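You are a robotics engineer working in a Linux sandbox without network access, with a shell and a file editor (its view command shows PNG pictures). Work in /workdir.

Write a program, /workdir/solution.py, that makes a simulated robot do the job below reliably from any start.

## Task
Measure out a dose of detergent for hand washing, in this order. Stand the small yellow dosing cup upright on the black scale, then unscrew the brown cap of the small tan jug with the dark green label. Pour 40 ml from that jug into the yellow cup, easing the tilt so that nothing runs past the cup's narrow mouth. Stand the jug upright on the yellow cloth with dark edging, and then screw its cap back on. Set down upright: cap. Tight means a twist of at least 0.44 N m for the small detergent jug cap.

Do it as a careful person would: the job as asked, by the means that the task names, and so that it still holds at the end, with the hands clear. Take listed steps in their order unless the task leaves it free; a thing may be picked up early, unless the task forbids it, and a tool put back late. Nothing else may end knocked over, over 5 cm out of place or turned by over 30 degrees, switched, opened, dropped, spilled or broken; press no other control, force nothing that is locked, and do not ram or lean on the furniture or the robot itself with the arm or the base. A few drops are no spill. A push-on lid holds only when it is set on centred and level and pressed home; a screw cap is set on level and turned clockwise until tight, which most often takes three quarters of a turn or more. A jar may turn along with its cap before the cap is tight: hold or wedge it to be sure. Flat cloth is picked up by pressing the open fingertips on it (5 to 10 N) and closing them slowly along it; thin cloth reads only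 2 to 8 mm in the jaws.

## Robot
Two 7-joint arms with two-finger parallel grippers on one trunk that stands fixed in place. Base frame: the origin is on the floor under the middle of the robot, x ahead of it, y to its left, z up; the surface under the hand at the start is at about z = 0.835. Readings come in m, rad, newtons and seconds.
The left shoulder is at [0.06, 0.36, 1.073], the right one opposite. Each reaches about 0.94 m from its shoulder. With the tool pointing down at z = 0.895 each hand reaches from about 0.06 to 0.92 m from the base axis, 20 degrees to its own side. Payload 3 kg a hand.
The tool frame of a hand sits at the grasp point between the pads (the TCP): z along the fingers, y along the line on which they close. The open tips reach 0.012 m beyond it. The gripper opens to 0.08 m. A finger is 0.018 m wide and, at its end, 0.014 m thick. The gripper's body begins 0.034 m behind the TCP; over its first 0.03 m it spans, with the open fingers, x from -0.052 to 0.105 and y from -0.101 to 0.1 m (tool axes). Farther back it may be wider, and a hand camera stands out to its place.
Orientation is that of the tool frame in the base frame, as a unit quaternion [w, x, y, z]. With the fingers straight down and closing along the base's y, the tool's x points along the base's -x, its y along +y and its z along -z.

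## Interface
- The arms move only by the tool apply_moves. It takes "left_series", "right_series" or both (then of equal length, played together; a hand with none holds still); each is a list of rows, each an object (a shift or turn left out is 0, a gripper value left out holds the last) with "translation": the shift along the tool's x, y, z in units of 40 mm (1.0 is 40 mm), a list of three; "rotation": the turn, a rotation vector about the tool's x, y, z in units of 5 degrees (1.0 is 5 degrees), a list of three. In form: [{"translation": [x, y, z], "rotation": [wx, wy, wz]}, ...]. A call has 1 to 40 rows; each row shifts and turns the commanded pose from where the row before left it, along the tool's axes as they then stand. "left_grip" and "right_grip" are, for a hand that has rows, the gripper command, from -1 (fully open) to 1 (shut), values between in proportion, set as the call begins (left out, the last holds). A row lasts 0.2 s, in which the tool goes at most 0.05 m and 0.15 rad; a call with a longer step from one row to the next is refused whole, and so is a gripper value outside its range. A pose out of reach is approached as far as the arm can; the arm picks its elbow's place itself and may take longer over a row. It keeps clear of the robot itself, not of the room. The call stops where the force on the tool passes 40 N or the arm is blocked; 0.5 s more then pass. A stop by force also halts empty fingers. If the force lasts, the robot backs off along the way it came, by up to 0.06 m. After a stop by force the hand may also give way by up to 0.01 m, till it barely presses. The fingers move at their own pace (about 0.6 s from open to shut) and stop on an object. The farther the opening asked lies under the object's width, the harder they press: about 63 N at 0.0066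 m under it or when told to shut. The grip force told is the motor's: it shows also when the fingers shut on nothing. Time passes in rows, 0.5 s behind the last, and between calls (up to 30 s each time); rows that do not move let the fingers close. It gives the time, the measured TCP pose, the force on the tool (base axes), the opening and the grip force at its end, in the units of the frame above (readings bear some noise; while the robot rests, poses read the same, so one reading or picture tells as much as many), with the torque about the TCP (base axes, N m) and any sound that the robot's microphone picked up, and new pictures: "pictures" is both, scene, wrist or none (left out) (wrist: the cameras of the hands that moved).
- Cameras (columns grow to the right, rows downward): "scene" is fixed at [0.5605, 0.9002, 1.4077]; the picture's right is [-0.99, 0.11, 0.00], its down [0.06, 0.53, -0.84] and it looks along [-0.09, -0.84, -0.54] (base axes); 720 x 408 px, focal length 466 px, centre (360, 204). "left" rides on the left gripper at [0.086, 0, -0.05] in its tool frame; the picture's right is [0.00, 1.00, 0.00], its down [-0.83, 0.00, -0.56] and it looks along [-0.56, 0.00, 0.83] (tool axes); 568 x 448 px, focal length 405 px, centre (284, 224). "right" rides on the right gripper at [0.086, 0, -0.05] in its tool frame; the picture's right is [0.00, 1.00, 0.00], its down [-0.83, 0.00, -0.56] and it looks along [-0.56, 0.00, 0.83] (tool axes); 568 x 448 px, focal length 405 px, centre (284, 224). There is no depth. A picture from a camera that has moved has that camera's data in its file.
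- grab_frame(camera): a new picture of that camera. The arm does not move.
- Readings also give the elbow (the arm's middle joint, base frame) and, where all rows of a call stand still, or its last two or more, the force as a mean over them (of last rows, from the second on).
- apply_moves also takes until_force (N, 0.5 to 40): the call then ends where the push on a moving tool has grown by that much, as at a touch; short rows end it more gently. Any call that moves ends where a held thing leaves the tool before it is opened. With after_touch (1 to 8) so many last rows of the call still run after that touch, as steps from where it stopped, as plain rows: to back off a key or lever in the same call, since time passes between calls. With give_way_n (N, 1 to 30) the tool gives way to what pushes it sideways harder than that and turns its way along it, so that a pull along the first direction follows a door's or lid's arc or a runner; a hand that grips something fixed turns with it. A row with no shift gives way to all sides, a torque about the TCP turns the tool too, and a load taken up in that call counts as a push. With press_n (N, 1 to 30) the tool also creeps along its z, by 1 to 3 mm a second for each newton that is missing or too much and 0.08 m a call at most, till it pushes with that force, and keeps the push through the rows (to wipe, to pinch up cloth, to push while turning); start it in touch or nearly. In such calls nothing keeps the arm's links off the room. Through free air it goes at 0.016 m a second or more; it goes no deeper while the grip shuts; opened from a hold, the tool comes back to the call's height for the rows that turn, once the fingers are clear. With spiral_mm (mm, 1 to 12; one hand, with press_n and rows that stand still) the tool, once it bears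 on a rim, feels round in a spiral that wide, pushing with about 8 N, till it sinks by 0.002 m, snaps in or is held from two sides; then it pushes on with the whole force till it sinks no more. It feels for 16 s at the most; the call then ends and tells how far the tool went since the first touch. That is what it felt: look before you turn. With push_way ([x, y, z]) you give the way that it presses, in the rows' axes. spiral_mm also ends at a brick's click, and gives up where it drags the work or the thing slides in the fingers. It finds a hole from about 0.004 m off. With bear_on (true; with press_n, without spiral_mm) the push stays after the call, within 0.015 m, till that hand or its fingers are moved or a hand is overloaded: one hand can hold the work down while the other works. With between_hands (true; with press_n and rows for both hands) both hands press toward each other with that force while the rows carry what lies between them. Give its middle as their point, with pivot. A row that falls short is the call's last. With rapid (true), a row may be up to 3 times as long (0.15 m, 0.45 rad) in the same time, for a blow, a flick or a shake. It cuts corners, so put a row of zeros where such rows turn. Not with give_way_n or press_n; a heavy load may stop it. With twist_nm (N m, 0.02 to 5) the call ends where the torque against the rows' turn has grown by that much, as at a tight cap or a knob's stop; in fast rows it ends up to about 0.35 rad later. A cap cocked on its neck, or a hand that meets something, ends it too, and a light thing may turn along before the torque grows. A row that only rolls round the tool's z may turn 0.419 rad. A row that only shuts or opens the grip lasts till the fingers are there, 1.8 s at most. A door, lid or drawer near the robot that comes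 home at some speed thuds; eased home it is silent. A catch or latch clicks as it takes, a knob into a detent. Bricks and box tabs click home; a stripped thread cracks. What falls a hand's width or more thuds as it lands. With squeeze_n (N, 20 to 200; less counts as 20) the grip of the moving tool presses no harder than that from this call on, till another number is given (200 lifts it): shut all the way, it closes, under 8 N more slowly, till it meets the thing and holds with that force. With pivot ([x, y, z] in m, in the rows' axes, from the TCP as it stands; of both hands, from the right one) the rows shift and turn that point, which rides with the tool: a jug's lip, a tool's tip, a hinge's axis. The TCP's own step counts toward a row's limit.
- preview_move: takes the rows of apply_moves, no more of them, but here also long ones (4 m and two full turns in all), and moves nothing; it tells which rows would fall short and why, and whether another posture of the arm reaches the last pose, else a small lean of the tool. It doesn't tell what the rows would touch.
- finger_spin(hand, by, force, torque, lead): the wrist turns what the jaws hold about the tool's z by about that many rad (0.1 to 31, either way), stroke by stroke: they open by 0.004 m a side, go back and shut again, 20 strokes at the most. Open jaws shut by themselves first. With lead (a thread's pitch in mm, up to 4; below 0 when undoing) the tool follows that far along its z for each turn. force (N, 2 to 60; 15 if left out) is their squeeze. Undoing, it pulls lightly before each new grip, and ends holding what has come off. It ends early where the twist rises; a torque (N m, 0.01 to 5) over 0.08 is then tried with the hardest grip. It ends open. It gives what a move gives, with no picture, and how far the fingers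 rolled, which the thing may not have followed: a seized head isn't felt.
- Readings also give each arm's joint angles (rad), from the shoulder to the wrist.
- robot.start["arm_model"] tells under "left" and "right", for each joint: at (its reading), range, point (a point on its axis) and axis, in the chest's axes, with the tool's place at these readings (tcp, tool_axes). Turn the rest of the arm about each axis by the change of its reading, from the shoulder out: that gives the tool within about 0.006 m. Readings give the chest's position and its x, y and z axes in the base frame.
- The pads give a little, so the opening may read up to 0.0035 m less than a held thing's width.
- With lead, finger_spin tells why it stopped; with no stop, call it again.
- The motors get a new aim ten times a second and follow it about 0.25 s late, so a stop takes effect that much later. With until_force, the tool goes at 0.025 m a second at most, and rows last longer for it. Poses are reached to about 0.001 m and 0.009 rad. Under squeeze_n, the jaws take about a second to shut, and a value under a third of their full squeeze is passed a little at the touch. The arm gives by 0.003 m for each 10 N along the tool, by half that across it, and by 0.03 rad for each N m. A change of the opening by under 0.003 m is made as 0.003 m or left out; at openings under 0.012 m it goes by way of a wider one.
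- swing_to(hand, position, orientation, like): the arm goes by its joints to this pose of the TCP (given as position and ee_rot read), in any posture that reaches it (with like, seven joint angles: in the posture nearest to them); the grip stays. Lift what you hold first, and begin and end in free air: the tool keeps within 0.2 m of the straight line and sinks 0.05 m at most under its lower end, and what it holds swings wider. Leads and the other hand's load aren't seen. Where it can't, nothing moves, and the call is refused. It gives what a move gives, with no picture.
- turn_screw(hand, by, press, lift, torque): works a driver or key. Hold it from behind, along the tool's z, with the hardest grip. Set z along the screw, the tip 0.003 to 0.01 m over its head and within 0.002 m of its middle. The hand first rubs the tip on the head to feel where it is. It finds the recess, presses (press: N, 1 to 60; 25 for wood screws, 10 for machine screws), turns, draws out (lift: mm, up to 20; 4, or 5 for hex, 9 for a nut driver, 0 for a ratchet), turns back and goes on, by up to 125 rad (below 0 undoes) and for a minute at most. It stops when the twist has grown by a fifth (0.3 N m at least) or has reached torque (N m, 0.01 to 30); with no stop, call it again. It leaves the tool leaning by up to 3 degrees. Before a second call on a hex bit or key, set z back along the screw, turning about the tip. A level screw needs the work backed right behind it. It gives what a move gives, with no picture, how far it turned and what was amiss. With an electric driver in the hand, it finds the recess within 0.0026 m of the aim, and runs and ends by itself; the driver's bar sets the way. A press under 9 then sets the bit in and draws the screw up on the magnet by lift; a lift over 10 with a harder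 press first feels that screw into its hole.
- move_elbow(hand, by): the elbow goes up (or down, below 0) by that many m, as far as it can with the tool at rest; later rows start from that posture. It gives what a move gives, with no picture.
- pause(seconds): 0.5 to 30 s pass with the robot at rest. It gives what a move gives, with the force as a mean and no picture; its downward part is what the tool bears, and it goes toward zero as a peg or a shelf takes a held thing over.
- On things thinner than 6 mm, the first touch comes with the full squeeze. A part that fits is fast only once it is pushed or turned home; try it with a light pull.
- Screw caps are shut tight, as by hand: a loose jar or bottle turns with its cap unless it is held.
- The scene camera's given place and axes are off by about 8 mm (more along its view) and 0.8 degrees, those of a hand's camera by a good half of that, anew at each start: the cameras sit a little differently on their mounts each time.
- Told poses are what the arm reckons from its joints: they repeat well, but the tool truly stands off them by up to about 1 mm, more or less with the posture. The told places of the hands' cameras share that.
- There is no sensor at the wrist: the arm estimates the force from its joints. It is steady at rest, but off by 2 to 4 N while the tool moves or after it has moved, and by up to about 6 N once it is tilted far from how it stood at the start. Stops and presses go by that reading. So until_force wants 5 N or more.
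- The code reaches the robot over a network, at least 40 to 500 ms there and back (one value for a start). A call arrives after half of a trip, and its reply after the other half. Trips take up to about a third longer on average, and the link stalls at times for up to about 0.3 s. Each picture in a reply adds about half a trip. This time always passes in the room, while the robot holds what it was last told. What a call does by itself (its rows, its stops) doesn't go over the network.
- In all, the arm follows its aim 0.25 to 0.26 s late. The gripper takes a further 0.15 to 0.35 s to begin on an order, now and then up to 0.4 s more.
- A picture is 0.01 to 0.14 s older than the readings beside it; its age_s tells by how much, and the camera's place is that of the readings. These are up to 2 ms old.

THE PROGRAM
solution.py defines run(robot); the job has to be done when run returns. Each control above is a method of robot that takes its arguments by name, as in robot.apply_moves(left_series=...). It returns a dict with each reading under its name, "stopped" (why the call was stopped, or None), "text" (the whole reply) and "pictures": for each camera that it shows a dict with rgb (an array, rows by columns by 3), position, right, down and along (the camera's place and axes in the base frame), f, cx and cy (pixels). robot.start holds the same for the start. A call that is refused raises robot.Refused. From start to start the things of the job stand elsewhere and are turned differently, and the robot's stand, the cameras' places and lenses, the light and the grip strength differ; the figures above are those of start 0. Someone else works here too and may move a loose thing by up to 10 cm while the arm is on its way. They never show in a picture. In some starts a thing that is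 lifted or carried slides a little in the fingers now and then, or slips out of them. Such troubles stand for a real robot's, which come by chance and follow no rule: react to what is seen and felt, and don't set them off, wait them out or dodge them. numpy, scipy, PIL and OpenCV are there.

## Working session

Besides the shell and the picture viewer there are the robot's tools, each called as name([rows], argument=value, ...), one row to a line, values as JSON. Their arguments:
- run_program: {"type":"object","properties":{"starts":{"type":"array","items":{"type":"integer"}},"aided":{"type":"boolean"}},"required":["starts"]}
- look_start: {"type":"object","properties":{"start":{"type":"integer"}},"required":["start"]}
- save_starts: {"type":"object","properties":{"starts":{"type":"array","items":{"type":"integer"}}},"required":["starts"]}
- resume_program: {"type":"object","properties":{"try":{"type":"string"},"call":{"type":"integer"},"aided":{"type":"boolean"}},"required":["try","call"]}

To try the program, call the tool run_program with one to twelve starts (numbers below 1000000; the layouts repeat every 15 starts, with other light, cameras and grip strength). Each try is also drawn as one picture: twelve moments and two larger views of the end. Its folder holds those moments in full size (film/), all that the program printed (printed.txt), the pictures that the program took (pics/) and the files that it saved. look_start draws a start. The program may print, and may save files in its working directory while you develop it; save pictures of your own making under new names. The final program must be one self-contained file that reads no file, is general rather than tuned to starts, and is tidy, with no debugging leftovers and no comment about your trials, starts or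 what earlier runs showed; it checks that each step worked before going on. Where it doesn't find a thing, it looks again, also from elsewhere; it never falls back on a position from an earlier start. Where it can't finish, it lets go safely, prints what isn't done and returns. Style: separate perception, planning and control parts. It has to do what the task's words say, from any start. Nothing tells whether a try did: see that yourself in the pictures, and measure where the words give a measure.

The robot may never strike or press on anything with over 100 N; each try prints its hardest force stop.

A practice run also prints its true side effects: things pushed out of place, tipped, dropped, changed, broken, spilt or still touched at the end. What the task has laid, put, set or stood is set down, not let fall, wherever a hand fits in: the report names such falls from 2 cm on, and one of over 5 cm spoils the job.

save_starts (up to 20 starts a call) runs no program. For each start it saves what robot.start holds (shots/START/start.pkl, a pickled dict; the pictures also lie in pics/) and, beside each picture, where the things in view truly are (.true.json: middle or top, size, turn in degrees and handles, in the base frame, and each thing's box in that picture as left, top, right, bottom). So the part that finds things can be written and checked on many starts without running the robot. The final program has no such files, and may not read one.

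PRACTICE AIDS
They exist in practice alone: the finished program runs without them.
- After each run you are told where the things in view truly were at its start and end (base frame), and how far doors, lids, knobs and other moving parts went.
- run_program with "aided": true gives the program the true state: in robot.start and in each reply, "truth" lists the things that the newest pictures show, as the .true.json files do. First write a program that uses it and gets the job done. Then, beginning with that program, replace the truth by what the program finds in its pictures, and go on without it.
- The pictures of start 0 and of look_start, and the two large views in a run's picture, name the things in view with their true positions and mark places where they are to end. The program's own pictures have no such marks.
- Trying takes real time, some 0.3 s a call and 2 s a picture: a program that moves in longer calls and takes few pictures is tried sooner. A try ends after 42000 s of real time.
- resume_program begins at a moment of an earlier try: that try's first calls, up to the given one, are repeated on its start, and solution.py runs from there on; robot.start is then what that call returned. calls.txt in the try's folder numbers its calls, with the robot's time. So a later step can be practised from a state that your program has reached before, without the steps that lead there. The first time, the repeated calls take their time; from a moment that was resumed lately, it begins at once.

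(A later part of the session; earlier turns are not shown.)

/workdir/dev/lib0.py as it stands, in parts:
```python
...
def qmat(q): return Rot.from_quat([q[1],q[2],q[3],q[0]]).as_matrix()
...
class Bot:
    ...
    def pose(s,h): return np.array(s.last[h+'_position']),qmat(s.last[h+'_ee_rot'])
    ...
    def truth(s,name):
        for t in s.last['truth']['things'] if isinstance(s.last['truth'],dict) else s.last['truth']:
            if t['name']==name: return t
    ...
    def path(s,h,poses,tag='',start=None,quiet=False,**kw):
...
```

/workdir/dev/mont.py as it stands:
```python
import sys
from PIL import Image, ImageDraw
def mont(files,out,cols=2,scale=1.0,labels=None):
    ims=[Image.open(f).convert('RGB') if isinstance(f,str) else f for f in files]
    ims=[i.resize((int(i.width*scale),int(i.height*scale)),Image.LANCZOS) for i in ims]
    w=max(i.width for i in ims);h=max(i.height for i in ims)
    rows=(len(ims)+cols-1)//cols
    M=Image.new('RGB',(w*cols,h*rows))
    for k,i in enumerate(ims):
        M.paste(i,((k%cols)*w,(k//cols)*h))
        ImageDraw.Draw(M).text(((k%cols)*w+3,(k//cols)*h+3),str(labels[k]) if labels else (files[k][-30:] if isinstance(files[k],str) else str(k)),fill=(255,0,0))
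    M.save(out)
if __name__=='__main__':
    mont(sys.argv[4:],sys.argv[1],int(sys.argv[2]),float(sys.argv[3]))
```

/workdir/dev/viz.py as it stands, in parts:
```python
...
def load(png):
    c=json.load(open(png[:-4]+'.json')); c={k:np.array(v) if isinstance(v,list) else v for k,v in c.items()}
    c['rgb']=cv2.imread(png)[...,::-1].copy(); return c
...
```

run_program(starts=[0,4,8,11,13,15], aided=true)

```text
start 0: the program ran to its end; ended at 23 s after 11 calls; force stops 0; side effects: none; picture: runs/011_start0/film.png
truly, at the start (base frame, m): dosing cap middle [0.57, 0.273, 0.864], turned -93.0 degrees; powder scale pan top [0.548, 0.4, 0.853], turned -90.0 degrees; small detergent jug middle [0.655, 0.091, 0.923], turned 173.0 degrees; microfibre cloth middle [0.551, -0.02, 0.844], its own corners [[0.499, -0.071, 0.838], [0.665, -0.044, 0.841], [0.605, 0.051, 0.839], [0.441, 0.03, 0.838]], 45% lying open; hair oil bottle middle [0.814, -0.085, 1.251], turned -93.0 degrees; small detergent jug cap middle [0.673, 0.089, 1.019], turned 173.0 degrees; spray bottle trigger middle [0.833, 0.085, 1.06], turned to -0.0 degrees (shut 0.0, open 20.0); powder scale middle [0.53, 0.4, 0.844], turned -90.0 degrees; hand wash bottle pump middle [0.79, 0.435, 0.996], slid to -0.0 (shut 0.0, open 0.013); powder scale tare button middle [0.444, 0.345, 0.854], slid to -0.0 (shut 0.0, open 0.002); spray can middle [0.522, -0.192, 0.895], turned 70.0 degrees; spray bottle middle [0.82, 0.12, 0.97], turned 110.0 degrees; penlight battery middle [0.718, 0.537, 0.842], turned 9.0 degrees; penlight battery middle [0.71, 0.57, 0.842], turned 4.0 degrees; wax tin middle [0.72, 0.36, 0.848], turned -90.0 degrees; hand wash bottle middle [0.8, 0.435,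 0.902], turned -90.0 degrees
truly, at the end (base frame, m): dosing cap middle [0.57, 0.273, 0.864], turned -93.0 degrees; powder scale pan top [0.548, 0.4, 0.853], turned -90.0 degrees; small detergent jug middle [0.655, 0.091, 0.923], turned 173.0 degrees; microfibre cloth middle [0.551, -0.02, 0.844], its own corners [[0.499, -0.071, 0.838], [0.665, -0.044, 0.841], [0.605, 0.051, 0.839], [0.441, 0.03, 0.838]], 45% lying open; small detergent jug cap middle [0.673, 0.089, 1.019], turned 173.0 degrees; powder scale tare button middle [0.444, 0.345, 0.854], slid to -0.0 (shut 0.0, open 0.002); sponge middle [0.69, 0.2, 0.851]; powder scale middle [0.53, 0.4, 0.844], turned -90.0 degrees; wax tin middle [0.744, 0.23, 0.848], turned -90.0 degrees; wax tin middle [0.732, 0.295, 0.848], turned -90.0 degrees; spray bottle middle [0.82, 0.12, 0.97], turned 110.0 degrees; hand wash bottle pump middle [0.79, 0.435, 0.996], slid to -0.0 (shut 0.0, open 0.013); wax tin middle [0.72, 0.36, 0.848], turned -90.0 degrees; spray can cap middle [0.522, -0.192, 0.968], turned 70.0 degrees; hair oil bottle middle [0.814, -0.085, 1.251], turned -93.0 degrees
truly, parts that move: spray bottle trigger turns from 0 (shut) to 20 (open) degrees: -0 at the start, -0 to -0 on the way, -0 at the end; hand wash bottle pump slides from 0 (shut) to 13 (open) mm: -0 at the start, -0 to -0 on the way, -0 at the end; powder scale tare button slides from 0 (shut) to 2 (open) mm: -0 at the start, -0 to -0 on the way, -0 at the end

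start 4: the program ran to its end; ended at 22 s after 11 calls; force stops 0; side effects: none; picture: runs/011_start4/film.png
truly, at the start (base frame, m): dosing cap middle [0.532, 0.301, 0.864], turned -29.0 degrees; powder scale pan top [0.498, 0.45, 0.853], turned -90.0 degrees; small detergent jug middle [0.414, 0.148, 0.923], turned -164.0 degrees; microfibre cloth middle [0.501, 0.03, 0.844], its own corners [[0.449, -0.021, 0.838], [0.615, 0.006, 0.841], [0.555, 0.101, 0.839], [0.391, 0.08, 0.838]], 45% lying open; hair oil bottle middle [0.764, -0.035, 1.251], turned -93.0 degrees; cleansing oil bottle middle [0.765, 0.038, 1.261], turned -95.0 degrees; spray bottle trigger middle [0.783, 0.135, 1.06], turned to -0.0 degrees (shut 0.0, open 20.0); small detergent jug cap middle [0.432, 0.153, 1.019], turned -164.0 degrees; hand wash bottle pump middle [0.74, 0.485, 0.996], slid to -0.0 (shut 0.0, open 0.013); powder scale middle [0.48, 0.45, 0.844], turned -90.0 degrees; spray bottle middle [0.77, 0.17, 0.97], turned 110.0 degrees; electric toothbrush head middle [0.722, 0.74, 1.053], turned to -40.0 degrees (shut -40.0, open 40.0); powder scale tare button middle [0.394, 0.395, 0.854], slid to -0.0 (shut 0.0, open 0.002); soap bar middle [0.75, 0.075, 0.848], turned -10.0 degrees; hand wash bottle middle [0.75, 0.485, 0.902], turned -90.0 degrees; wax tin middle [0.67, 0.41, 0.848], turned -90.0 degrees
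truly, at the end (base frame, m): dosing cap middle [0.532, 0.301, 0.864], turned -29.0 degrees; powder scale pan top [0.498, 0.45, 0.853], turned -90.0 degrees; small detergent jug middle [0.414, 0.148, 0.923], turned -164.0 degrees; microfibre cloth middle [0.501, 0.03, 0.844], its own corners [[0.449, -0.021, 0.838], [0.615, 0.006, 0.841], [0.555, 0.101, 0.839], [0.391, 0.08, 0.838]], 45% lying open; small detergent jug cap middle [0.432, 0.153, 1.019], turned -164.0 degrees; spray bottle trigger middle [0.783, 0.135, 1.06], turned to -0.0 degrees (shut 0.0, open 20.0); cleansing oil bottle middle [0.765, 0.038, 1.261], turned -95.0 degrees; sponge middle [0.64, 0.25, 0.851]; spray bottle middle [0.77, 0.17, 0.97], turned 110.0 degrees; hair oil bottle middle [0.764, -0.035, 1.251], turned -93.0 degrees; powder scale tare button middle [0.394, 0.395, 0.854], slid to -0.0 (shut 0.0, open 0.002); wax tin middle [0.694, 0.28, 0.848], turned -90.0 degrees; powder scale middle [0.48, 0.45, 0.844], turned -90.0 degrees; wax tin middle [0.682, 0.345, 0.848], turned -90.0 degrees; hand wash bottle pump middle [0.74, 0.485, 0.996], slid to -0.0 (shut 0.0, open 0.013); wax tin middle [0.67, 0.41, 0.848], turned -90.0 degrees
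truly, parts that move: spray bottle trigger turns from 0 (shut) to 20 (open) degrees: -0 at the start, -0 to -0 on the way, -0 at the end; hand wash bottle pump slides from 0 (shut) to 13 (open) mm: -0 at the start, -0 to -0 on the way, -0 at the end; electric toothbrush head turns from -40 (shut) to 40 (open) degrees: -40 at the start, -40 to -40 on the way, -40 at the end; powder scale tare button slides from 0 (shut) to 2 (open) mm: -0 at the start, -0 to -0 on the way, -0 at the end; electric toothbrush power button slides from 0 (shut) to 2 (open) mm: -0 at the start, -0 to -0 on the way, -0 at the end; wax warmer dial turns from 0 (shut) to 120 (open) degrees: 0 at the start, 0 to 0 on the way, 0 at the end; face mist nozzle slides from 0 (shut) to 4 (open) mm: -0 at the start, -0 to -0 on the way, -0 at the end

start 8: the program ran to its end; ended at 23 s after 11 calls; force stops 0; side effects: none; picture: runs/011_start8/film.png
truly, at the start (base frame, m): dosing cap middle [0.49, 0.255, 0.864], turned -149.0 degrees; powder scale pan top [0.598, 0.45, 0.853], turned -90.0 degrees; small detergent jug middle [0.492, 0.144, 0.923], turned 175.0 degrees; microfibre cloth middle [0.601, 0.03, 0.844], its own corners [[0.549, -0.021, 0.838], [0.715, 0.006, 0.841], [0.655, 0.101, 0.839], [0.491, 0.08, 0.838]], 45% lying open; small detergent jug cap middle [0.51, 0.142, 1.019], turned 175.0 degrees; spray can cap middle [0.572, -0.142, 0.968], turned 70.0 degrees; face mist nozzle middle [0.572, -0.142, 0.964], slid to -0.0 (shut 0.0, open 0.004); detergent jug cap middle [0.527, -0.312, 1.076], turned -97.0 degrees; powder scale tare button middle [0.494, 0.395, 0.854], slid to -0.0 (shut 0.0, open 0.002); powder scale middle [0.58, 0.45, 0.844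], turned -90.0 degrees; spray can middle [0.572, -0.142, 0.895], turned 70.0 degrees; hair oil bottle middle [0.864, -0.035, 1.251], turned -93.0 degrees; mirror cabinet hair oil bottle lid middle [0.863, -0.035, 1.311], turned to -0.0 degrees (shut 0.0, open 150.0); cleansing oil bottle middle [0.865, 0.038, 1.261], turned -95.0 degrees; hand wash bottle pump middle [0.84, 0.485, 0.996], slid to -0.0 (shut 0.0, open 0.013); mirror cabinet cleansing oil bottle lid middle [0.864, 0.038, 1.331], turned to -0.0 degrees (shut 0.0, open 150.0)
truly, at the end (base frame, m): dosing cap middle [0.49, 0.255, 0.864], turned -149.0 degrees; powder scale pan top [0.598, 0.45, 0.853], turned -90.0 degrees; small detergent jug middle [0.492, 0.144, 0.923], turned 175.0 degrees; microfibre cloth middle [0.601, 0.03, 0.844], its own corners [[0.549, -0.021, 0.838], [0.715, 0.006, 0.841], [0.655, 0.101, 0.839], [0.491, 0.08, 0.838]], 45% lying open; small detergent jug cap middle [0.51, 0.142, 1.019], turned 175.0 degrees; powder scale tare button middle [0.494, 0.395, 0.854], slid to -0.0 (shut 0.0, open 0.002); spray can cap middle [0.572, -0.142, 0.968], turned 70.0 degrees; face mist nozzle middle [0.572, -0.142, 0.964], slid to -0.0 (shut 0.0, open 0.004); sponge middle [0.74, 0.25, 0.851]; powder scale middle [0.58, 0.45, 0.844], turned -90.0 degrees; spray bottle trigger middle [0.883, 0.136, 1.06], turned to -0.0 degrees (shut 0.0, open 20.0); cleansing oil bottle middle [0.865, 0.038, 1.261], turned -95.0 degrees; spray can middle [0.572, -0.142, 0.895], turned 70.0 degrees; wax tin middle [0.794, 0.28, 0.848], turned -90.0 degrees; spray bottle middle [0.87, 0.17, 0.97], turned 110.0 degrees; mirror cabinet cleansing oil bottle lid middle [0.864, 0.038, 1.331], turned to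 -0.0 degrees (shut 0.0, open 150.0)
truly, parts that move: face mist nozzle slides from 0 (shut) to 4 (open) mm: -0 at the start, -0 to -0 on the way, -0 at the end; powder scale tare button slides from 0 (shut) to 2 (open) mm: -0 at the start, -0 to -0 on the way, -0 at the end; mirror cabinet hair oil bottle lid turns from 0 (shut) to 150 (open) degrees: -0 at the start, -0 to -0 on the way, -0 at the end; hand wash bottle pump slides from 0 (shut) to 13 (open) mm: -0 at the start, -0 to -0 on the way, -0 at the end; mirror cabinet cleansing oil bottle lid turns from 0 (shut) to 150 (open) degrees: -0 at the start, -0 to -0 on the way, -0 at the end; spray bottle trigger turns from 0 (shut) to 20 (open) degrees: -0 at the start, -0 to -0 on the way, -0 at the end

start 11: the program ran to its end; ended at 21 s after 11 calls; force stops 0; side effects: none; picture: runs/011_start11/film.png
truly, at the start (base frame, m): dosing cap middle [0.443, 0.314, 0.864], turned -175.0 degrees; powder scale pan top [0.548, 0.45, 0.853], turned -90.0 degrees; small detergent jug middle [0.7, 0.085, 0.923], turned -88.0 degrees; microfibre cloth middle [0.551, 0.03, 0.844], its own corners [[0.499, -0.021, 0.838], [0.665, 0.006, 0.841], [0.605, 0.101, 0.839], [0.441, 0.08, 0.838]], 45% lying open; hair oil bottle middle [0.814, -0.035, 1.251], turned -93.0 degrees; mirror cabinet hair oil bottle lid middle [0.813, -0.035, 1.311], turned to -0.0 degrees (shut 0.0, open 150.0); cleansing oil bottle middle [0.815, 0.038, 1.261], turned -95.0 degrees; spray can cap middle [0.522, -0.142, 0.968], turned 70.0 degrees; face mist nozzle middle [0.522, -0.142, 0.964], slid to -0.0 (shut 0.0, open 0.004); mirror cabinet cleansing oil bottle lid middle [0.814, 0.038, 1.331],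 turned to -0.0 degrees (shut 0.0, open 150.0); small detergent jug cap middle [0.699, 0.103, 1.019], turned -88.0 degrees; detergent jug cap middle [0.477, -0.312, 1.076], turned -97.0 degrees; spray can middle [0.522, -0.142, 0.895], turned 70.0 degrees; powder scale tare button middle [0.444, 0.395, 0.854], slid to -0.0 (shut 0.0, open 0.002); spray bottle trigger middle [0.833, 0.135, 1.06], turned to -0.0 degrees (shut 0.0, open 20.0); powder scale middle [0.53, 0.45, 0.844], turned -90.0 degrees
truly, at the end (base frame, m): dosing cap middle [0.443, 0.314, 0.864], turned -175.0 degrees; powder scale pan top [0.548, 0.45, 0.853], turned -90.0 degrees; small detergent jug middle [0.7, 0.085, 0.923], turned -88.0 degrees; microfibre cloth middle [0.551, 0.03, 0.844], its own corners [[0.499, -0.021, 0.838], [0.665, 0.006, 0.841], [0.605, 0.101, 0.839], [0.441, 0.08, 0.838]], 45% lying open; small detergent jug cap middle [0.699, 0.103, 1.019], turned -88.0 degrees; spray bottle trigger middle [0.833, 0.135, 1.06], turned to -0.0 degrees (shut 0.0, open 20.0); powder scale tare button middle [0.444, 0.395, 0.854], slid to -0.0 (shut 0.0, open 0.002); sponge middle [0.69, 0.25, 0.851]; cleansing oil bottle middle [0.815, 0.038, 1.261], turned -95.0 degrees; spray can cap middle [0.522, -0.142, 0.968], turned 70.0 degrees; face mist nozzle middle [0.522, -0.142, 0.964], slid to -0.0 (shut 0.0, open 0.004); powder scale middle [0.53, 0.45, 0.844], turned -90.0 degrees; spray bottle middle [0.82, 0.17, 0.97], turned 110.0 degrees; mirror cabinet cleansing oil bottle lid middle [0.814, 0.038, 1.331], turned to -0.0 degrees (shut 0.0, open 150.0); wax tin middle [0.744, 0.28, 0.848], turned -90.0 degrees; hair oil bottle middle [0.814, -0.035, 1.251], turned -93.0 degrees
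truly, parts that move: mirror cabinet hair oil bottle lid turns from 0 (shut) to 150 (open) degrees: -0 at the start, -0 to -0 on the way, -0 at the end; face mist nozzle slides from 0 (shut) to 4 (open) mm: -0 at the start, -0 to -0 on the way, -0 at the end; mirror cabinet cleansing oil bottle lid turns from 0 (shut) to 150 (open) degrees: -0 at the start, -0 to -0 on the way, -0 at the end; powder scale tare button slides from 0 (shut) to 2 (open) mm: -0 at the start, -0 to -0 on the way, -0 at the end; spray bottle trigger turns from 0 (shut) to 20 (open) degrees: -0 at the start, -0 to -0 on the way, -0 at the end; hand wash bottle pump slides from 0 (shut) to 13 (open) mm: -0 at the start, -0 to -0 on the way, -0 at the end

start 13: the program ran to its end; ended at 23 s after 11 calls; force stops 0; side effects: none; picture: runs/011_start13/film.png
truly, at the start (base frame, m): dosing cap middle [0.424, 0.235, 0.864], turned 109.0 degrees; powder scale pan top [0.548, 0.4, 0.853], turned -90.0 degrees; small detergent jug middle [0.432, 0.132, 0.923], turned -2.0 degrees; microfibre cloth middle [0.551, -0.02, 0.844], its own corners [[0.499, -0.071, 0.838], [0.665, -0.044, 0.841], [0.605, 0.051, 0.839], [0.441, 0.03, 0.838]], 45% lying open; spray can cap middle [0.522, -0.192, 0.968], turned 70.0 degrees; face mist nozzle middle [0.522, -0.192, 0.964], slid to -0.0 (shut 0.0, open 0.004); small detergent jug cap middle [0.414, 0.133, 1.019], turned -2.0 degrees; powder scale middle [0.53, 0.4, 0.844], turned -90.0 degrees; spray can middle [0.522, -0.192, 0.895], turned 70.0 degrees; hand wash bottle pump middle [0.79, 0.435, 0.996], slid to -0.0 (shut 0.0, open 0.013); powder scale tare button middle [0.444, 0.345, 0.854], slid to -0.0 (shut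 0.0, open 0.002); penlight battery middle [0.718, 0.537, 0.842], turned 9.0 degrees; penlight battery middle [0.71, 0.57, 0.842], turned 4.0 degrees; wax tin middle [0.72, 0.36, 0.848], turned -90.0 degrees; electric toothbrush power button middle [0.763, 0.69, 0.935], slid to -0.0 (shut 0.0, open 0.002); spray bottle middle [0.82, 0.12, 0.97], turned 110.0 degrees
truly, at the end (base frame, m): dosing cap middle [0.424, 0.235, 0.864], turned 109.0 degrees; powder scale pan top [0.548, 0.4, 0.853], turned -90.0 degrees; small detergent jug middle [0.432, 0.132, 0.923], turned -2.0 degrees; microfibre cloth middle [0.551, -0.02, 0.844], its own corners [[0.499, -0.071, 0.838], [0.665, -0.044, 0.841], [0.605, 0.051, 0.839], [0.441, 0.03, 0.838]], 45% lying open; small detergent jug cap middle [0.414, 0.133, 1.019], turned -2.0 degrees; powder scale tare button middle [0.444, 0.345, 0.854], slid to -0.0 (shut 0.0, open 0.002); sponge middle [0.69, 0.2, 0.851]; powder scale middle [0.53, 0.4, 0.844], turned -90.0 degrees; wax tin middle [0.744, 0.23, 0.848], turned -90.0 degrees; wax tin middle [0.732, 0.295, 0.848], turned -90.0 degrees; spray bottle middle [0.82, 0.12, 0.97], turned 110.0 degrees; wax tin middle [0.72, 0.36, 0.848], turned -90.0 degrees; spray can cap middle [0.522, -0.192, 0.968], turned 70.0 degrees; face mist nozzle middle [0.522, -0.192, 0.964], slid to -0.0 (shut 0.0, open 0.004)
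truly, parts that move: face mist nozzle slides from 0 (shut) to 4 (open) mm: -0 at the start, -0 to -0 on the way, -0 at the end; hand wash bottle pump slides from 0 (shut) to 13 (open) mm: -0 at the start, -0 to -0 on the way, -0 at the end; powder scale tare button slides from 0 (shut) to 2 (open) mm: -0 at the start, -0 to -0 on the way, -0 at the end; electric toothbrush power button slides from 0 (shut) to 2 (open) mm: -0 at the start, -0 to -0 on the way, -0 at the end; wax warmer dial turns from 0 (shut) to 120 (open) degrees: 0 at the start, 0 to 0 on the way, 0 at the end

start 15: the program ran to its end; ended at 22 s after 11 calls; force stops 0; side effects: none; picture: runs/011_start15/film.png
truly, at the start (base frame, m): dosing cap middle [0.57, 0.273, 0.864], turned -93.0 degrees; powder scale pan top [0.548, 0.4, 0.853], turned -90.0 degrees; small detergent jug middle [0.655, 0.091, 0.923], turned 173.0 degrees; microfibre cloth middle [0.551, -0.02, 0.844], its own corners [[0.499, -0.071, 0.838], [0.665, -0.044, 0.841], [0.605, 0.051, 0.839], [0.441, 0.03, 0.838]], 45% lying open; spray can cap middle [0.522, -0.192, 0.968], turned 70.0 degrees; face mist nozzle middle [0.522, -0.192, 0.964], slid to -0.0 (shut 0.0, open 0.004); small detergent jug cap middle [0.673, 0.089, 1.019], turned 173.0 degrees; powder scale tare button middle [0.444, 0.345, 0.854], slid to -0.0 (shut 0.0, open 0.002); spray can middle [0.522, -0.192, 0.895], turned 70.0 degrees; powder scale middle [0.53, 0.4, 0.844], turned -90.0 degrees; detergent jug cap middle [0.477, -0.362, 1.076], turned -97.0 degrees; hand wash bottle pump middle [0.79, 0.435, 0.996], slid to -0.0 (shut 0.0, open 0.013); wax tin middle [0.72, 0.36, 0.848], turned -90.0 degrees; sponge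 middle [0.69, 0.2, 0.851]; wax tin middle [0.732, 0.295, 0.848], turned -90.0 degrees; hand wash bottle middle [0.8, 0.435, 0.902], turned -90.0 degrees
truly, at the end (base frame, m): dosing cap middle [0.57, 0.273, 0.864], turned -93.0 degrees; powder scale pan top [0.548, 0.4, 0.853], turned -90.0 degrees; small detergent jug middle [0.655, 0.091, 0.923], turned 173.0 degrees; microfibre cloth middle [0.551, -0.02, 0.844], its own corners [[0.499, -0.071, 0.838], [0.665, -0.044, 0.841], [0.605, 0.051, 0.839], [0.441, 0.03, 0.838]], 45% lying open; small detergent jug cap middle [0.673, 0.089, 1.019], turned 173.0 degrees; powder scale tare button middle [0.444, 0.345, 0.854], slid to -0.0 (shut 0.0, open 0.002); sponge middle [0.69, 0.2, 0.851]; powder scale middle [0.53, 0.4, 0.844], turned -90.0 degrees; wax tin middle [0.744, 0.23, 0.848], turned -90.0 degrees; wax tin middle [0.732, 0.295, 0.848], turned -90.0 degrees; spray bottle middle [0.82, 0.12, 0.97], turned 110.0 degrees; hand wash bottle pump middle [0.79, 0.435, 0.996], slid to -0.0 (shut 0.0, open 0.013); wax tin middle [0.72, 0.36, 0.848], turned -90.0 degrees; spray can cap middle [0.522, -0.192, 0.968], turned 70.0 degrees; face mist nozzle middle [0.522, -0.192, 0.964], slid to -0.0 (shut 0.0, open 0.004)
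truly, parts that move: face mist nozzle slides from 0 (shut) to 4 (open) mm: -0 at the start, -0 to -0 on the way, -0 at the end; powder scale tare button slides from 0 (shut) to 2 (open) mm: -0 at the start, -0 to -0 on the way, -0 at the end; hand wash bottle pump slides from 0 (shut) to 13 (open) mm: -0 at the start, -0 to -0 on the way, -0 at the end
```

```bash
ls /workdir/runs; ls -la --time-style=full-iso /workdir/runs/*/log.pkl | tail -6
```

```text
002_start7
003_start2
004_start5
005_start5
006_start5
007_start5
008_start5
009_start5
010_start5
011_start0
011_start11
011_start13
011_start15
011_start4
011_start8
-rw-r--r-- 1 agent agent    33498 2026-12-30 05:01:15.933195892 +0000 /workdir/runs/011_start0/log.pkl
-rw-r--r-- 1 agent agent    36989 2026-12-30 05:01:44.067106495 +0000 /workdir/runs/011_start11/log.pkl
-rw-r--r-- 1 agent agent    33766 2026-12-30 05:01:13.866225562 +0000 /workdir/runs/011_start13/log.pkl
-rw-r--r-- 1 agent agent    35139 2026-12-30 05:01:15.662794869 +0000 /workdir/runs/011_start15/log.pkl
-rw-r--r-- 1 agent agent    36892 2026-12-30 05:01:48.208835227 +0000 /workdir/runs/011_start4/log.pkl
-rw-r--r-- 1 agent agent    34634 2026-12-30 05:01:15.851443280 +0000 /workdir/runs/011_start8/log.pkl
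```

```bash
cd /workdir
python3 dev/mont.py view/a.png 5 0.7 $(for s in 4 15; do ls runs/011_start$s/pics/*.png | grep -v 000_; ls runs/011_start$s/pics/000_scene.png; done); cat runs/011_start4/pics/002_left.json; ls runs/011_start4/pics
```

```text
{"position": [0.3568, 0.4186, 1.2194], "right": [0.0014, 1.0, 0.0016], "down": [0.9119, -0.0019, 0.4104], "along": [0.4104, 0.0008, -0.9119], "f": 405.4, "cx": 284.0, "cy": 224.0, "age_s": 0.115}000_left.json
000_left.png
000_right.json
000_right.png
000_scene.json
000_scene.png
002_left.json
002_left.png
003_left.json
003_left.png
004_left.json
004_left.png
006_left.json
006_left.png
007_left.json
007_left.png
010_right.json
010_right.png
011_right.json
011_right.png
012_right.json
012_right.png
014_right.json
014_right.png
```

View /workdir/view/a.png

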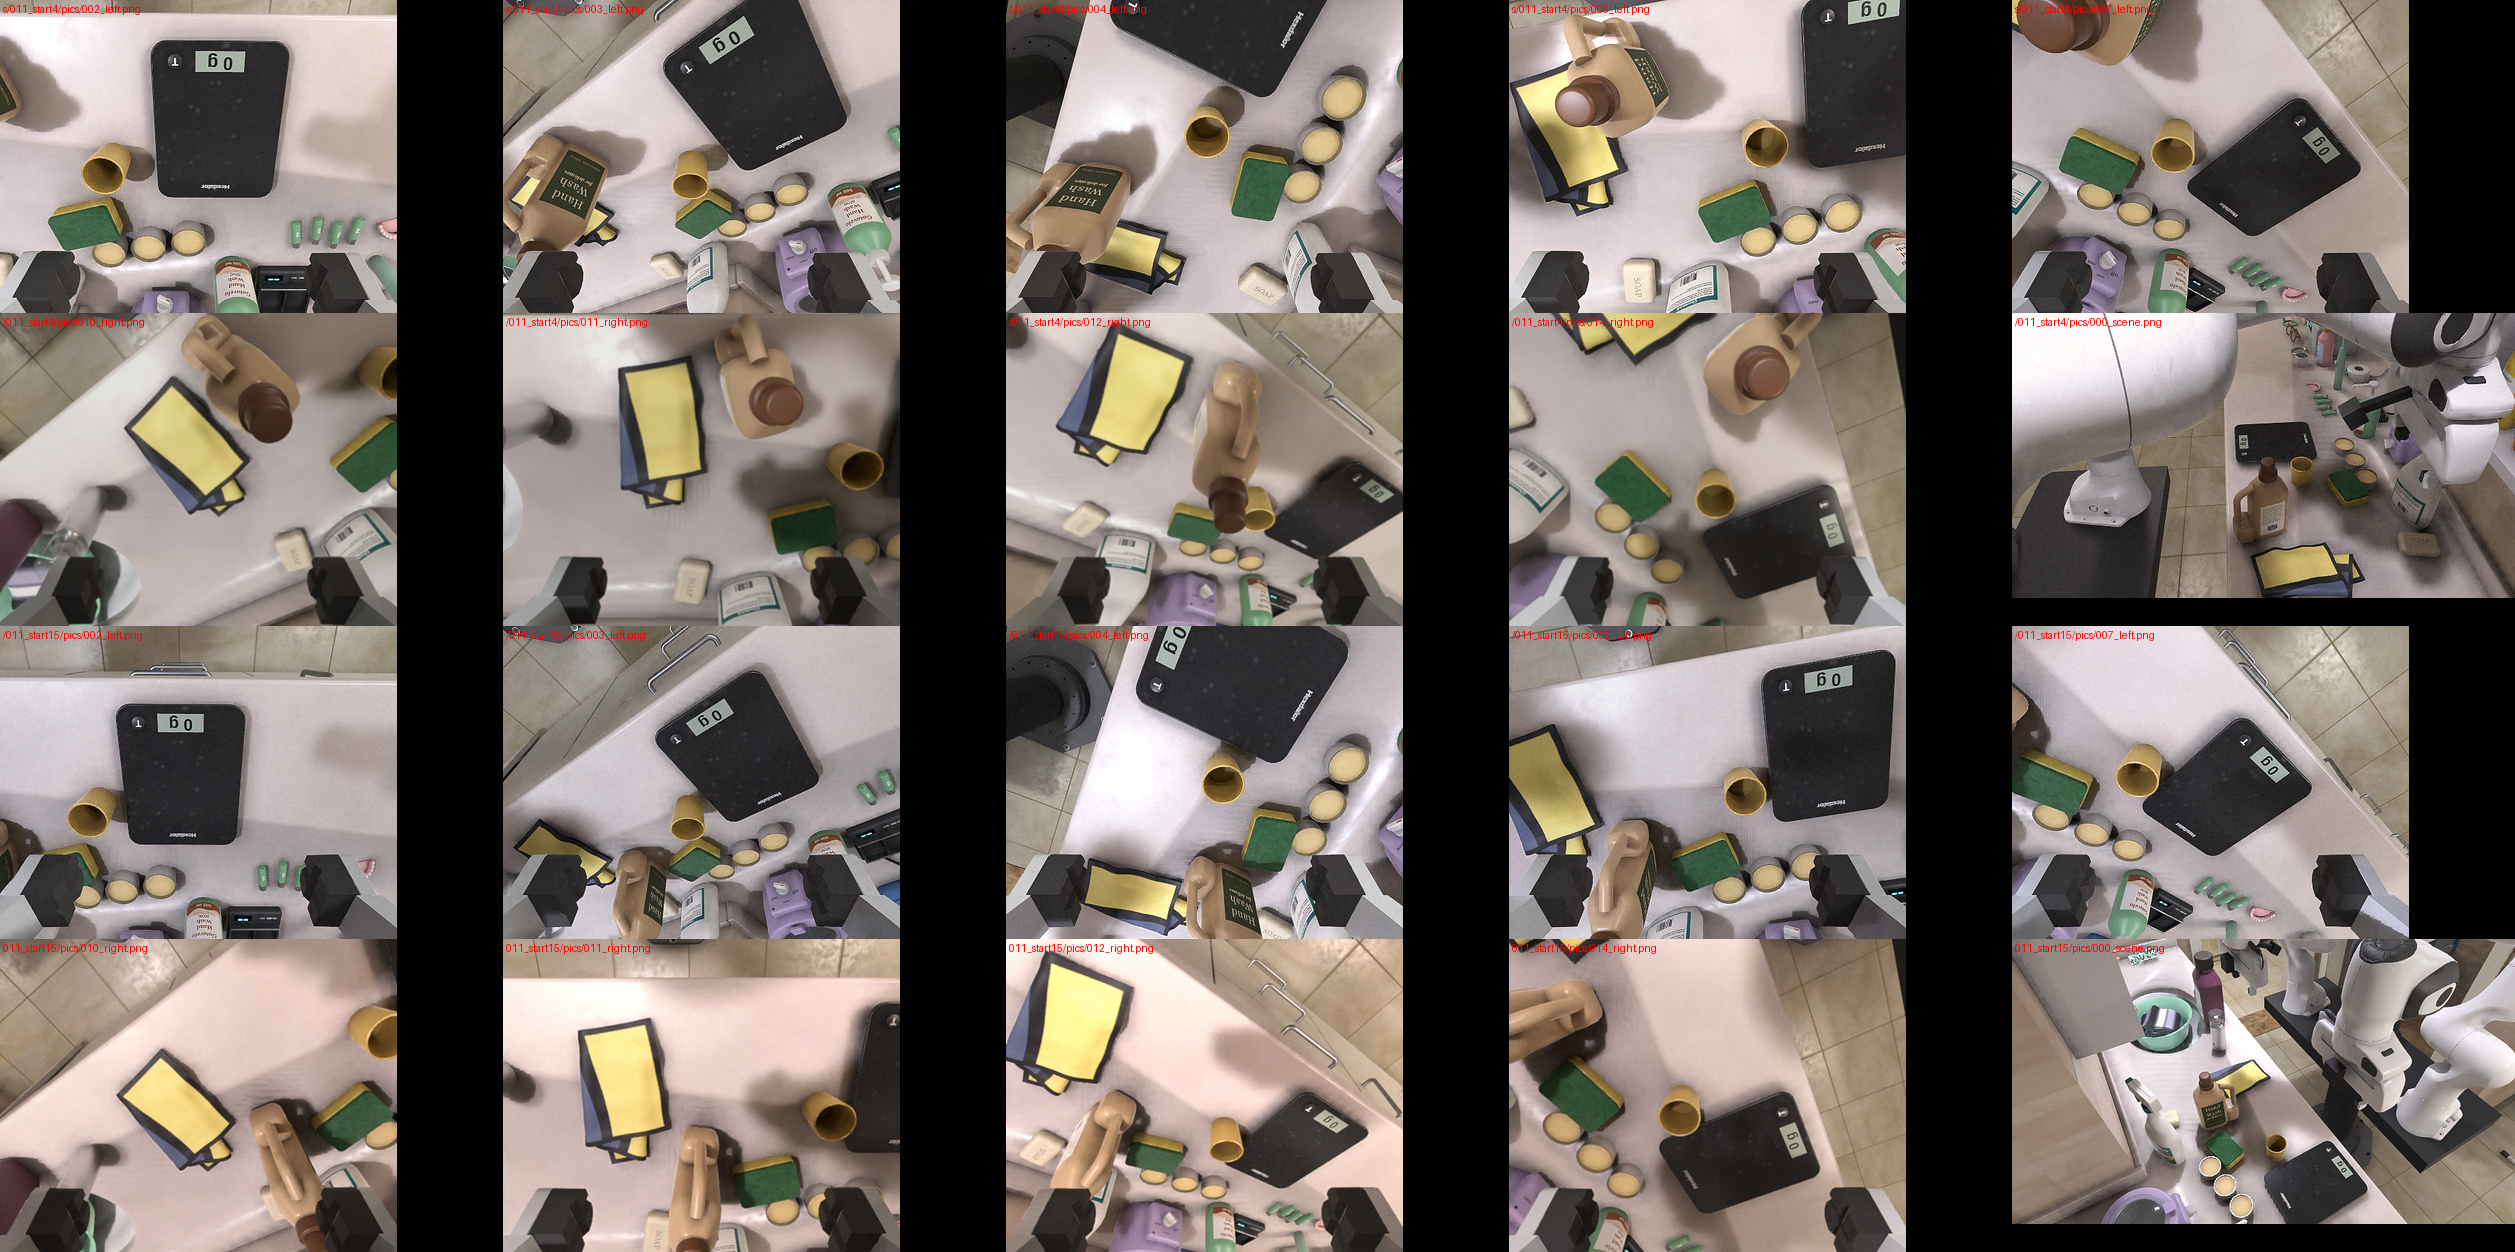

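```bash
cd /workdir; cat > dev/p0_geo.py <<'E'
"""Measure out a dose of detergent: cup onto the scale, cap off, pour, jug onto the cloth, cap on.

The file has four parts: geometry, perception, planning and control.
Lengths are in metres and angles in degrees unless a name says otherwise.
"""
from itertools import combinations, product

import cv2
import numpy as np
from scipy.optimize import least_squares, minimize
from scipy.spatial import cKDTree
from scipy.spatial.transform import Rotation

# ============================================================================ geometry

UP = np.array([0.0, 0.0, 1.0])


class Pose:
    """A rigid placement: position p and rotation matrix R."""

    def __init__(self, p=(0, 0, 0), R=np.eye(3)):
        self.p, self.R = np.array(p, float), np.array(R, float)

    def __matmul__(self, other):
        return Pose(self.p + self.R @ other.p, self.R @ other.R)

    def __call__(self, points):
        return np.asarray(points) @ self.R.T + self.p

    def inv(self):
        return Pose(-self.R.T @ self.p, self.R.T)

    def shifted(self, by):
        return Pose(self.p + by, self.R)

    def raised(self, by):
        return self.shifted(by * UP)

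    def at_height(self, z):
        return self.raised(z - self.p[2])

    def gap(self, other):
        """Distance and angle to another pose."""
        return np.linalg.norm(self.p - other.p), np.degrees(np.linalg.norm(log_rot(self.R.T @ other.R)))

    @property
    def yaw(self):
        return np.degrees(np.arctan2(self.R[1, 0], self.R[0, 0]))

    @property
    def lean(self):
        return np.degrees(np.arccos(np.clip(self.R[2, 2], -1, 1)))


def exp_rot(vector_rad):
    return cv2.Rodrigues(np.array(vector_rad, float))[0]


def log_rot(R):
    return Rotation.from_matrix(R).as_rotvec()


def turn(axis, angle):
    return exp_rot(np.asarray(axis, float) * np.radians(angle))


def heading(angle):
    return np.array([np.cos(np.radians(angle)), np.sin(np.radians(angle)), 0.0])


def wrap(angle):
    return (angle + 180) % 360 - 180


def standing(xy, z, yaw=0.0):
    return Pose([xy[0], xy[1], z], turn(UP, yaw))


def tool_axes(azimuth, dip=90.0):
    """Fingers point along the azimuth, dipped below the level; the camera trails or hangs under them."""
    return turn(UP, azimuth) @ turn([0, 1, 0], dip - 90) @ np.diag([-1.0, 1.0, -1.0])


def ring(a, b, z, power=2.0, x=0.0, n=24):
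    """Level superellipse with half axes a and b; a higher power gives a squarer outline."""
    t = np.linspace(0, 2 * np.pi, n, endpoint=False)
    c, s = np.cos(t), np.sin(t)
    return np.c_[x + a * np.sign(c) * np.abs(c) ** (2 / power), b * np.sign(s) * np.abs(s) ** (2 / power), np.full(n, z)]


def block(low, high, step=0.012):
    """Points that fill a box."""
    return np.array(list(product(*[np.linspace(a, b, max(2, int((b - a) / step) + 1)) for a, b in zip(low, high)])))
E
cat > dev/cal.py <<'E'
import sys,glob,pickle,json,time; sys.path.insert(0,'/workdir/dev')
from p0_geo import *
class View:
    def __init__(s,pic):
        s.rgb=pic['rgb']; s.f=pic['f']; s.c=np.array([pic['cx'],pic['cy']])-0.5
        s.told=Pose(pic['position'],Rotation.from_matrix(np.column_stack([pic['right'],pic['down'],pic['along']])).as_matrix())
def loadrun(d,hand):
    out=[]
    for f in sorted(glob.glob(f'{d}/pics/*_{hand}.png')):
        c=json.load(open(f[:-4]+'.json')); c['rgb']=cv2.imread(f)[...,::-1].copy(); out.append(View(c))
    return out
def feats(v):
    g=cv2.cvtColor(v.rgb,cv2.COLOR_RGB2GRAY)
    m=np.full(g.shape,255,np.uint8); m[310:,:200]=0; m[310:,-200:]=0
    k,d=cv2.SIFT_create(contrastThreshold=0.015,enable_precise_upscale=True).detectAndCompute(g,m)
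    d=np.sqrt(d/d.sum(1,keepdims=True))
    P=np.array([q.pt for q in k]); r=np.c_[(P-v.c)/v.f,np.ones(len(P))]
    return r/np.linalg.norm(r,axis=1,keepdims=True),d,np.array([q.size for q in k])
def calib(vs,verbose=True):
    F=[feats(v) for v in vs]; M=[]
    for i,j in combinations(range(len(vs)),2):
        mm=[a for a,b in cv2.BFMatcher().knnMatch(F[i][1],F[j][1],k=2) if a.distance<0.8*b.distance]
        a=np.array([m.queryIdx for m in mm],int);b=np.array([m.trainIdx for m in mm],int)
        if len(a): M.append((i,j,F[i][0][a],F[j][0][b],1/np.maximum(1,np.maximum(F[i][2][a],F[j][2][b])/5)))
    def miss(x):
        mount=Pose(x[:3],exp_rot(x[3:])); out=[];dep=[]
        for i,j,a,b,w in M:
            A=vs[i].told@mount;B=vs[j].told@mount
            a=a@A.R.T;b=b@B.R.T;n=np.cross(a,b);nn=np.linalg.norm(n,axis=1);t=B.p-A.p
            out.append(n@t/nn); dep.append((np.cross(t,b)*n).sum(1)/nn**2)
        return np.concatenate(out),np.concatenate(dep)
    W=np.concatenate([m[4] for m in M]); x=np.zeros(6); pr=np.r_[[0.006]*3,[0.01]*3]
    for gate,sig in((0.03,0.003),(0.004,0.001),(0.002,0.0005)):
        e,d=miss(x); ok=(np.abs(e)<gate)&(d>0.1)&(d<0.9)
        r=least_squares(lambda x:np.r_[(miss(x)[0]*W)[ok]/sig,x/pr],x,loss='cauchy',x_scale=pr); x=r.x
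    sd=np.sqrt(np.diag(np.linalg.inv(r.jac.T@r.jac)))
    if verbose: print('n',ok.sum(),len(ok),'t',np.round(x[:3]*1e3,1),'r',np.round(np.degrees(x[3:]),2),'sd',np.round(sd[:3]*1e3,1),np.round(np.degrees(sd[3:]),2),'rms %.2f'%(1e3*np.median(np.abs(miss(x)[0][ok]))))
    return Pose(x[:3],exp_rot(x[3:]))
def ortho(v,cam,o,u,w,ur,vr,s):
    a=np.arange(ur[0],ur[1],1/s);b=np.arange(vr[1],vr[0],-1/s)
    P=cam.inv()(np.asarray(o)+a[None,:,None]*np.asarray(u)+b[:,None,None]*np.asarray(w))
    m=(v.c+v.f*P[...,:2]/P[...,2:]).astype(np.float32)
    return cv2.remap(v.rgb,m[...,0],m[...,1],cv2.INTER_CUBIC)
if __name__=='__main__':
    from tab import truth
    rows=[]
    for s in [0,4,8,11,13,15]:
        sc=np.array(truth(s)['powder scale']['centre']); row=[]
        for h,idx in(('left',(1,2,5)),('right',(3,4))):
            vs=loadrun(f'/workdir/runs/011_start{s}',h); t=time.time(); m=calib(vs)
            for i in idx:
                im=ortho(vs[i],vs[i].told@m,sc+[-0.085,0,0.009],[0,-1,0],[1,0,0],(-0.05,0.07),(-0.03,0.03),3000)
                for y in(-.033,.033): cv2.line(im,(int((y+.05)*3000),0),(int((y+.05)*3000),999),(255,0,0))
                for y in(-.015,.015): cv2.line(im,(0,int((y+.03)*3000)),(999,int((y+.03)*3000)),(255,0,0))
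                row.append(im)
        rows.append(np.hstack(row))
    cv2.imwrite('/workdir/view/a.png',np.vstack(rows)[...,::-1])
E
python3 dev/cal.py
```

```text
n 582 1102 t [ 2.7  1.4 -1.3] r [-0.13  0.22 -0.19] sd [0.3 0.5 0.4] [0.06 0.04 0.02] rms 0.34
n 175 433 t [1.4 1.8 1.1] r [-0.24 -0.57  0.29] sd [0.8 1.1 1.2] [0.13 0.08 0.06] rms 0.55
n 210 513 t [4.5 4.2 4.1] r [ 0.42 -0.24 -0.62] sd [0.6 1.  1. ] [0.17 0.08 0.04] rms 0.55
n 191 338 t [ -0.1   0.8 -10.6] r [ 0.08 -0.42 -0.14] sd [0.8 1.4 1.8] [0.14 0.09 0.09] rms 0.57
n 202 558 t [-0.4 -0.7  2.8] r [ 0.04 -0.23 -0.33] sd [0.5 0.9 0.6] [0.12 0.07 0.04] rms 0.31
n 108 422 t [ 5.7 -0.9 11.1] r [-0.14 -0.27  0.56] sd [0.7 0.7 0.9] [0.1  0.1  0.06] rms 0.52
n 487 1009 t [ 0.3 -4.   3.3] r [ 0.09  0.42 -0.41] sd [0.3 0.5 0.5] [0.07 0.04 0.03] rms 0.38
n 191 501 t [-0.5  0.3 17.1] r [ 0.24 -0.35  0.13] sd [0.8 1.  1.1] [0.12 0.09 0.06] rms 0.47
n 582 1103 t [-1.   2.2 -1.7] r [ 0.48 -0.16  0.07] sd [0.2 0.5 0.4] [0.06 0.03 0.02] rms 0.28
n 88 249 t [-1.1  1.2 -2.1] r [-0.16  0.46  0.69] sd [1.  1.5 2.5] [0.13 0.12 0.13] rms 0.55
n 278 613 t [ 0.2  7.3 -1.4] r [-0.34  0.57 -0.15] sd [0.6 1.  0.5] [0.13 0.08 0.04] rms 0.38
n 243 552 t [-3.2  2.1  1.2] r [-0.06  0.19  0.15] sd [0.7 0.9 0.7] [0.1  0.08 0.05] rms 0.52
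```

View /workdir/view/a.png

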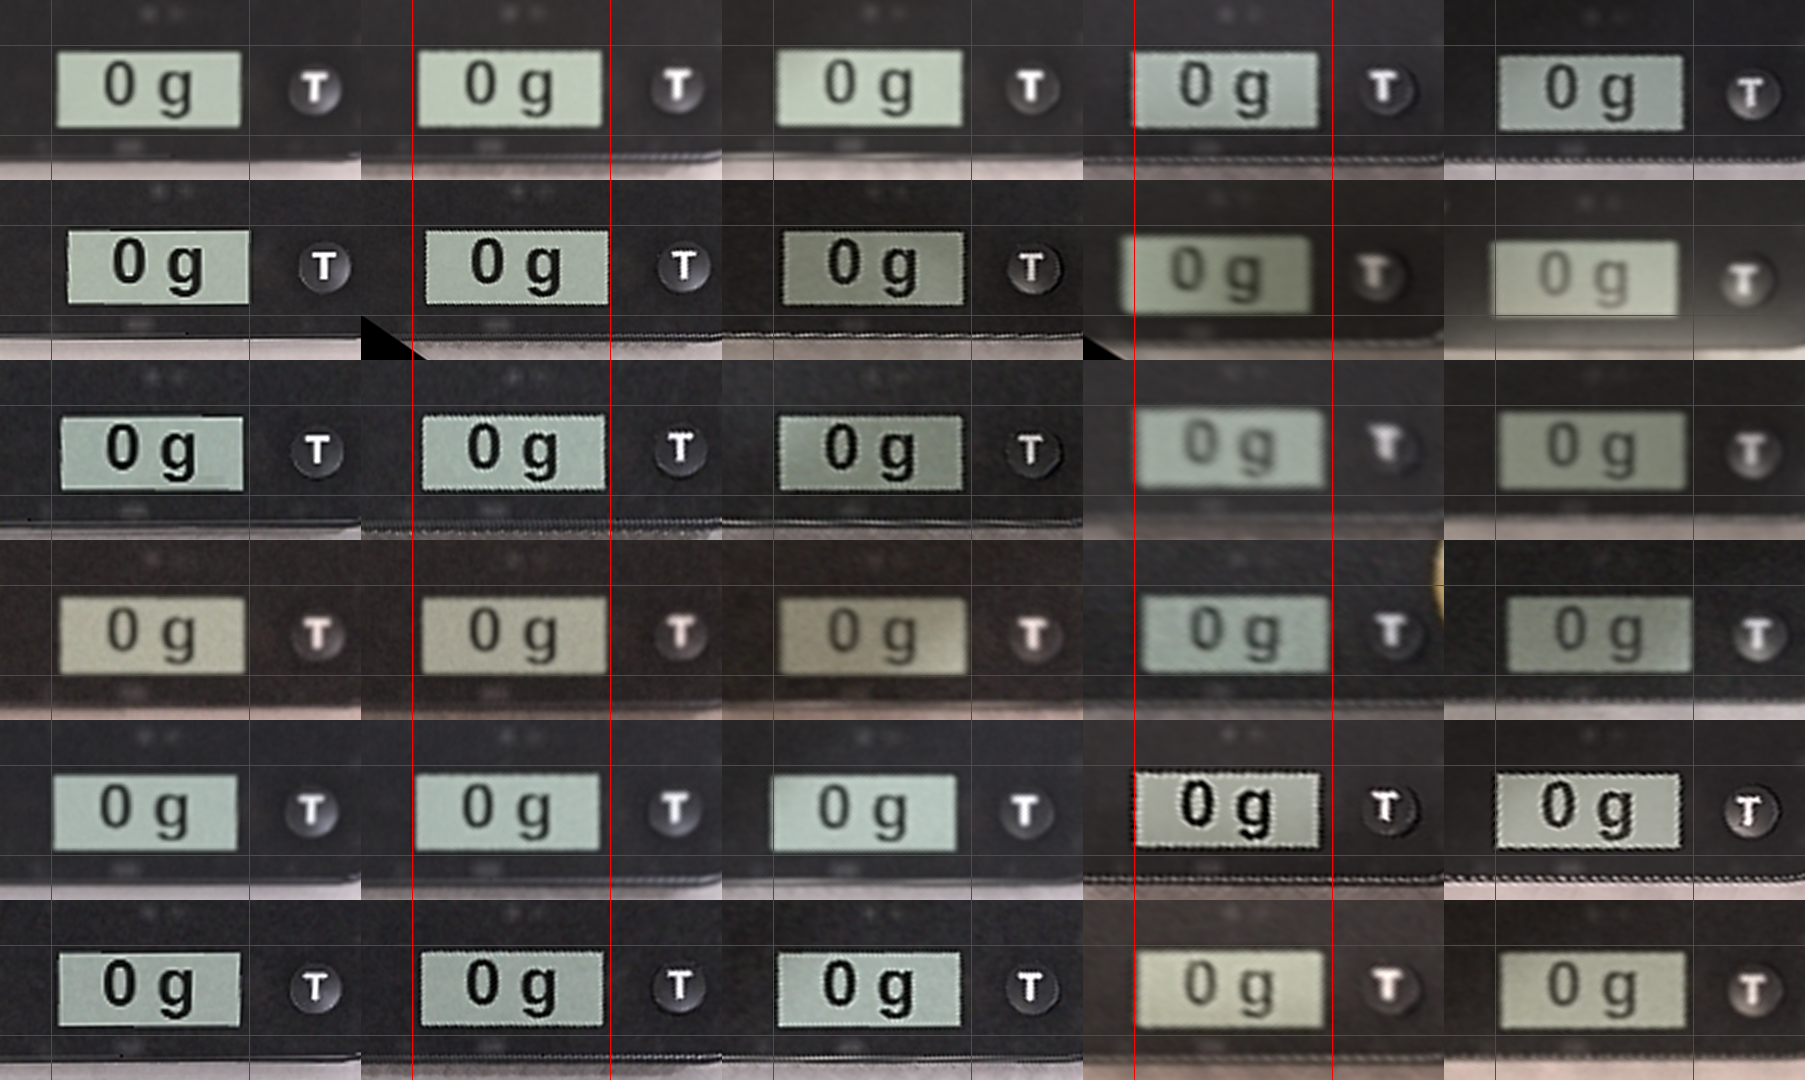

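```bash
cd /workdir; cat > /tmp/f.py <<'E'
import sys; sys.path.insert(0,'/workdir/dev')
from cal import *
ims=[]
CAM=Pose([0.086,0,-0.05],np.column_stack([[0,1,0],[-0.8269,0,-0.5624],[-0.5624,0,0.8269]]))
for s in [0,4,8,11,13,15]:
  for h in('left','right'):
    vs=loadrun(f'/workdir/runs/011_start{s}',h); m=calib(vs,0)
    G=np.array([v.rgb.max(2)/np.percentile(v.rgb.max(2),85) for v in vs]).max(0)
    dark=cv2.morphologyEx((G<0.55).astype(np.uint8),cv2.MORPH_OPEN,np.ones((5,5))); dark[:280]=0
    n,lab,st,ce=cv2.connectedComponentsWithStats(dark)
    out=[]
    for side in(-1,1):
        k=max([k for k in range(1,n) if side*(ce[k,0]-284)>0],key=lambda k:st[k,4]); r,c=np.nonzero(lab==k)
        inner=side*np.partition(side*c,15)[15]; top=np.partition(r,30)[30]
        P=(CAM@m).inv()([[-0.009,side*0.04,0.012],[0.009,side*0.05,0.012]]); q=vs[0].c+vs[0].f*P[:,:2]/P[:,2:]
        out+=[inner,inner-q[0,0],top,top-q[1,1]]
    print(s,h,np.round(out,1))
    ims.append(np.clip(G[280:]*200,0,255).astype(np.uint8))
cv2.imwrite('view/a.png',np.vstack([np.hstack(ims[i:i+3]) for i in range(0,12,3)]))
L=pickle.load(open('runs/011_start0/log.pkl','rb'))
from lib0 import qmat
for h,r,c in L[:3]:
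    T=Pose(r[h+'_position'],qmat(r[h+'_ee_rot'])); C=T.inv()@Pose(c['position'],np.column_stack([c['right'],c['down'],c['along']])); print(C.p.round(4),C.R.round(4).T.tolist())
E
python3 /tmp/f.py
```

```text
0 left [114.   -3.9 344.    6.2 426.    2.2 345.    6.2]
0 right [126.   -1.4 354.   14.8 450.   10.2 352.   13.7]
4 left [113.    8.9 360.   26.1 436.    8.8 362.   22.7]
4 right [147.    1.  350.   19.  440.   12.5 349.   16.3]
8 left [122.   -4.9 366.   13.3 448.    2.7 369.   13.1]
8 right [ 91.    1.  380.   11.1 449.   13.2 376.   11. ]
11 left [112.   -5.5 380.   11.  443.    5.5 381.   10. ]
11 right [ 99.   -4.9 380.    5.1 473.   -2.1 380.    5.1]
13 left [132.   -4.1 351.   11.9 446.    4.2 351.   12.1]
13 right [129.   -5.2 347.    6.  441.    3.6 343.    8. ]
15 left [ 1.18e+02 -7.10e+00  3.27e+02  1.52e+01  4.30e+02 -3.00e-01  3.28e+02
  1.60e+01]
15 right [ 1.27e+02 -1.14e+01  3.57e+02  1.75e+01  4.52e+02  3.00e-01  3.56e+02
  1.80e+01]
[ 0.0853  0.0004 -0.0509] [[0.0002, 1.0, -0.0017], [-0.8264, -0.0008, -0.5631], [-0.5631, 0.0015, 0.8264]]
[ 0.0855  0.0008 -0.0506] [[0.0015, 1.0, -0.0026], [-0.8266, -0.0002, -0.5629], [-0.5628, 0.003, 0.8267]]
[ 0.086   0.0011 -0.0504] [[0.0016, 1.0, 0.0003], [-0.8274, 0.0015, -0.5617], [-0.5616, 0.0008, 0.8274]]
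```

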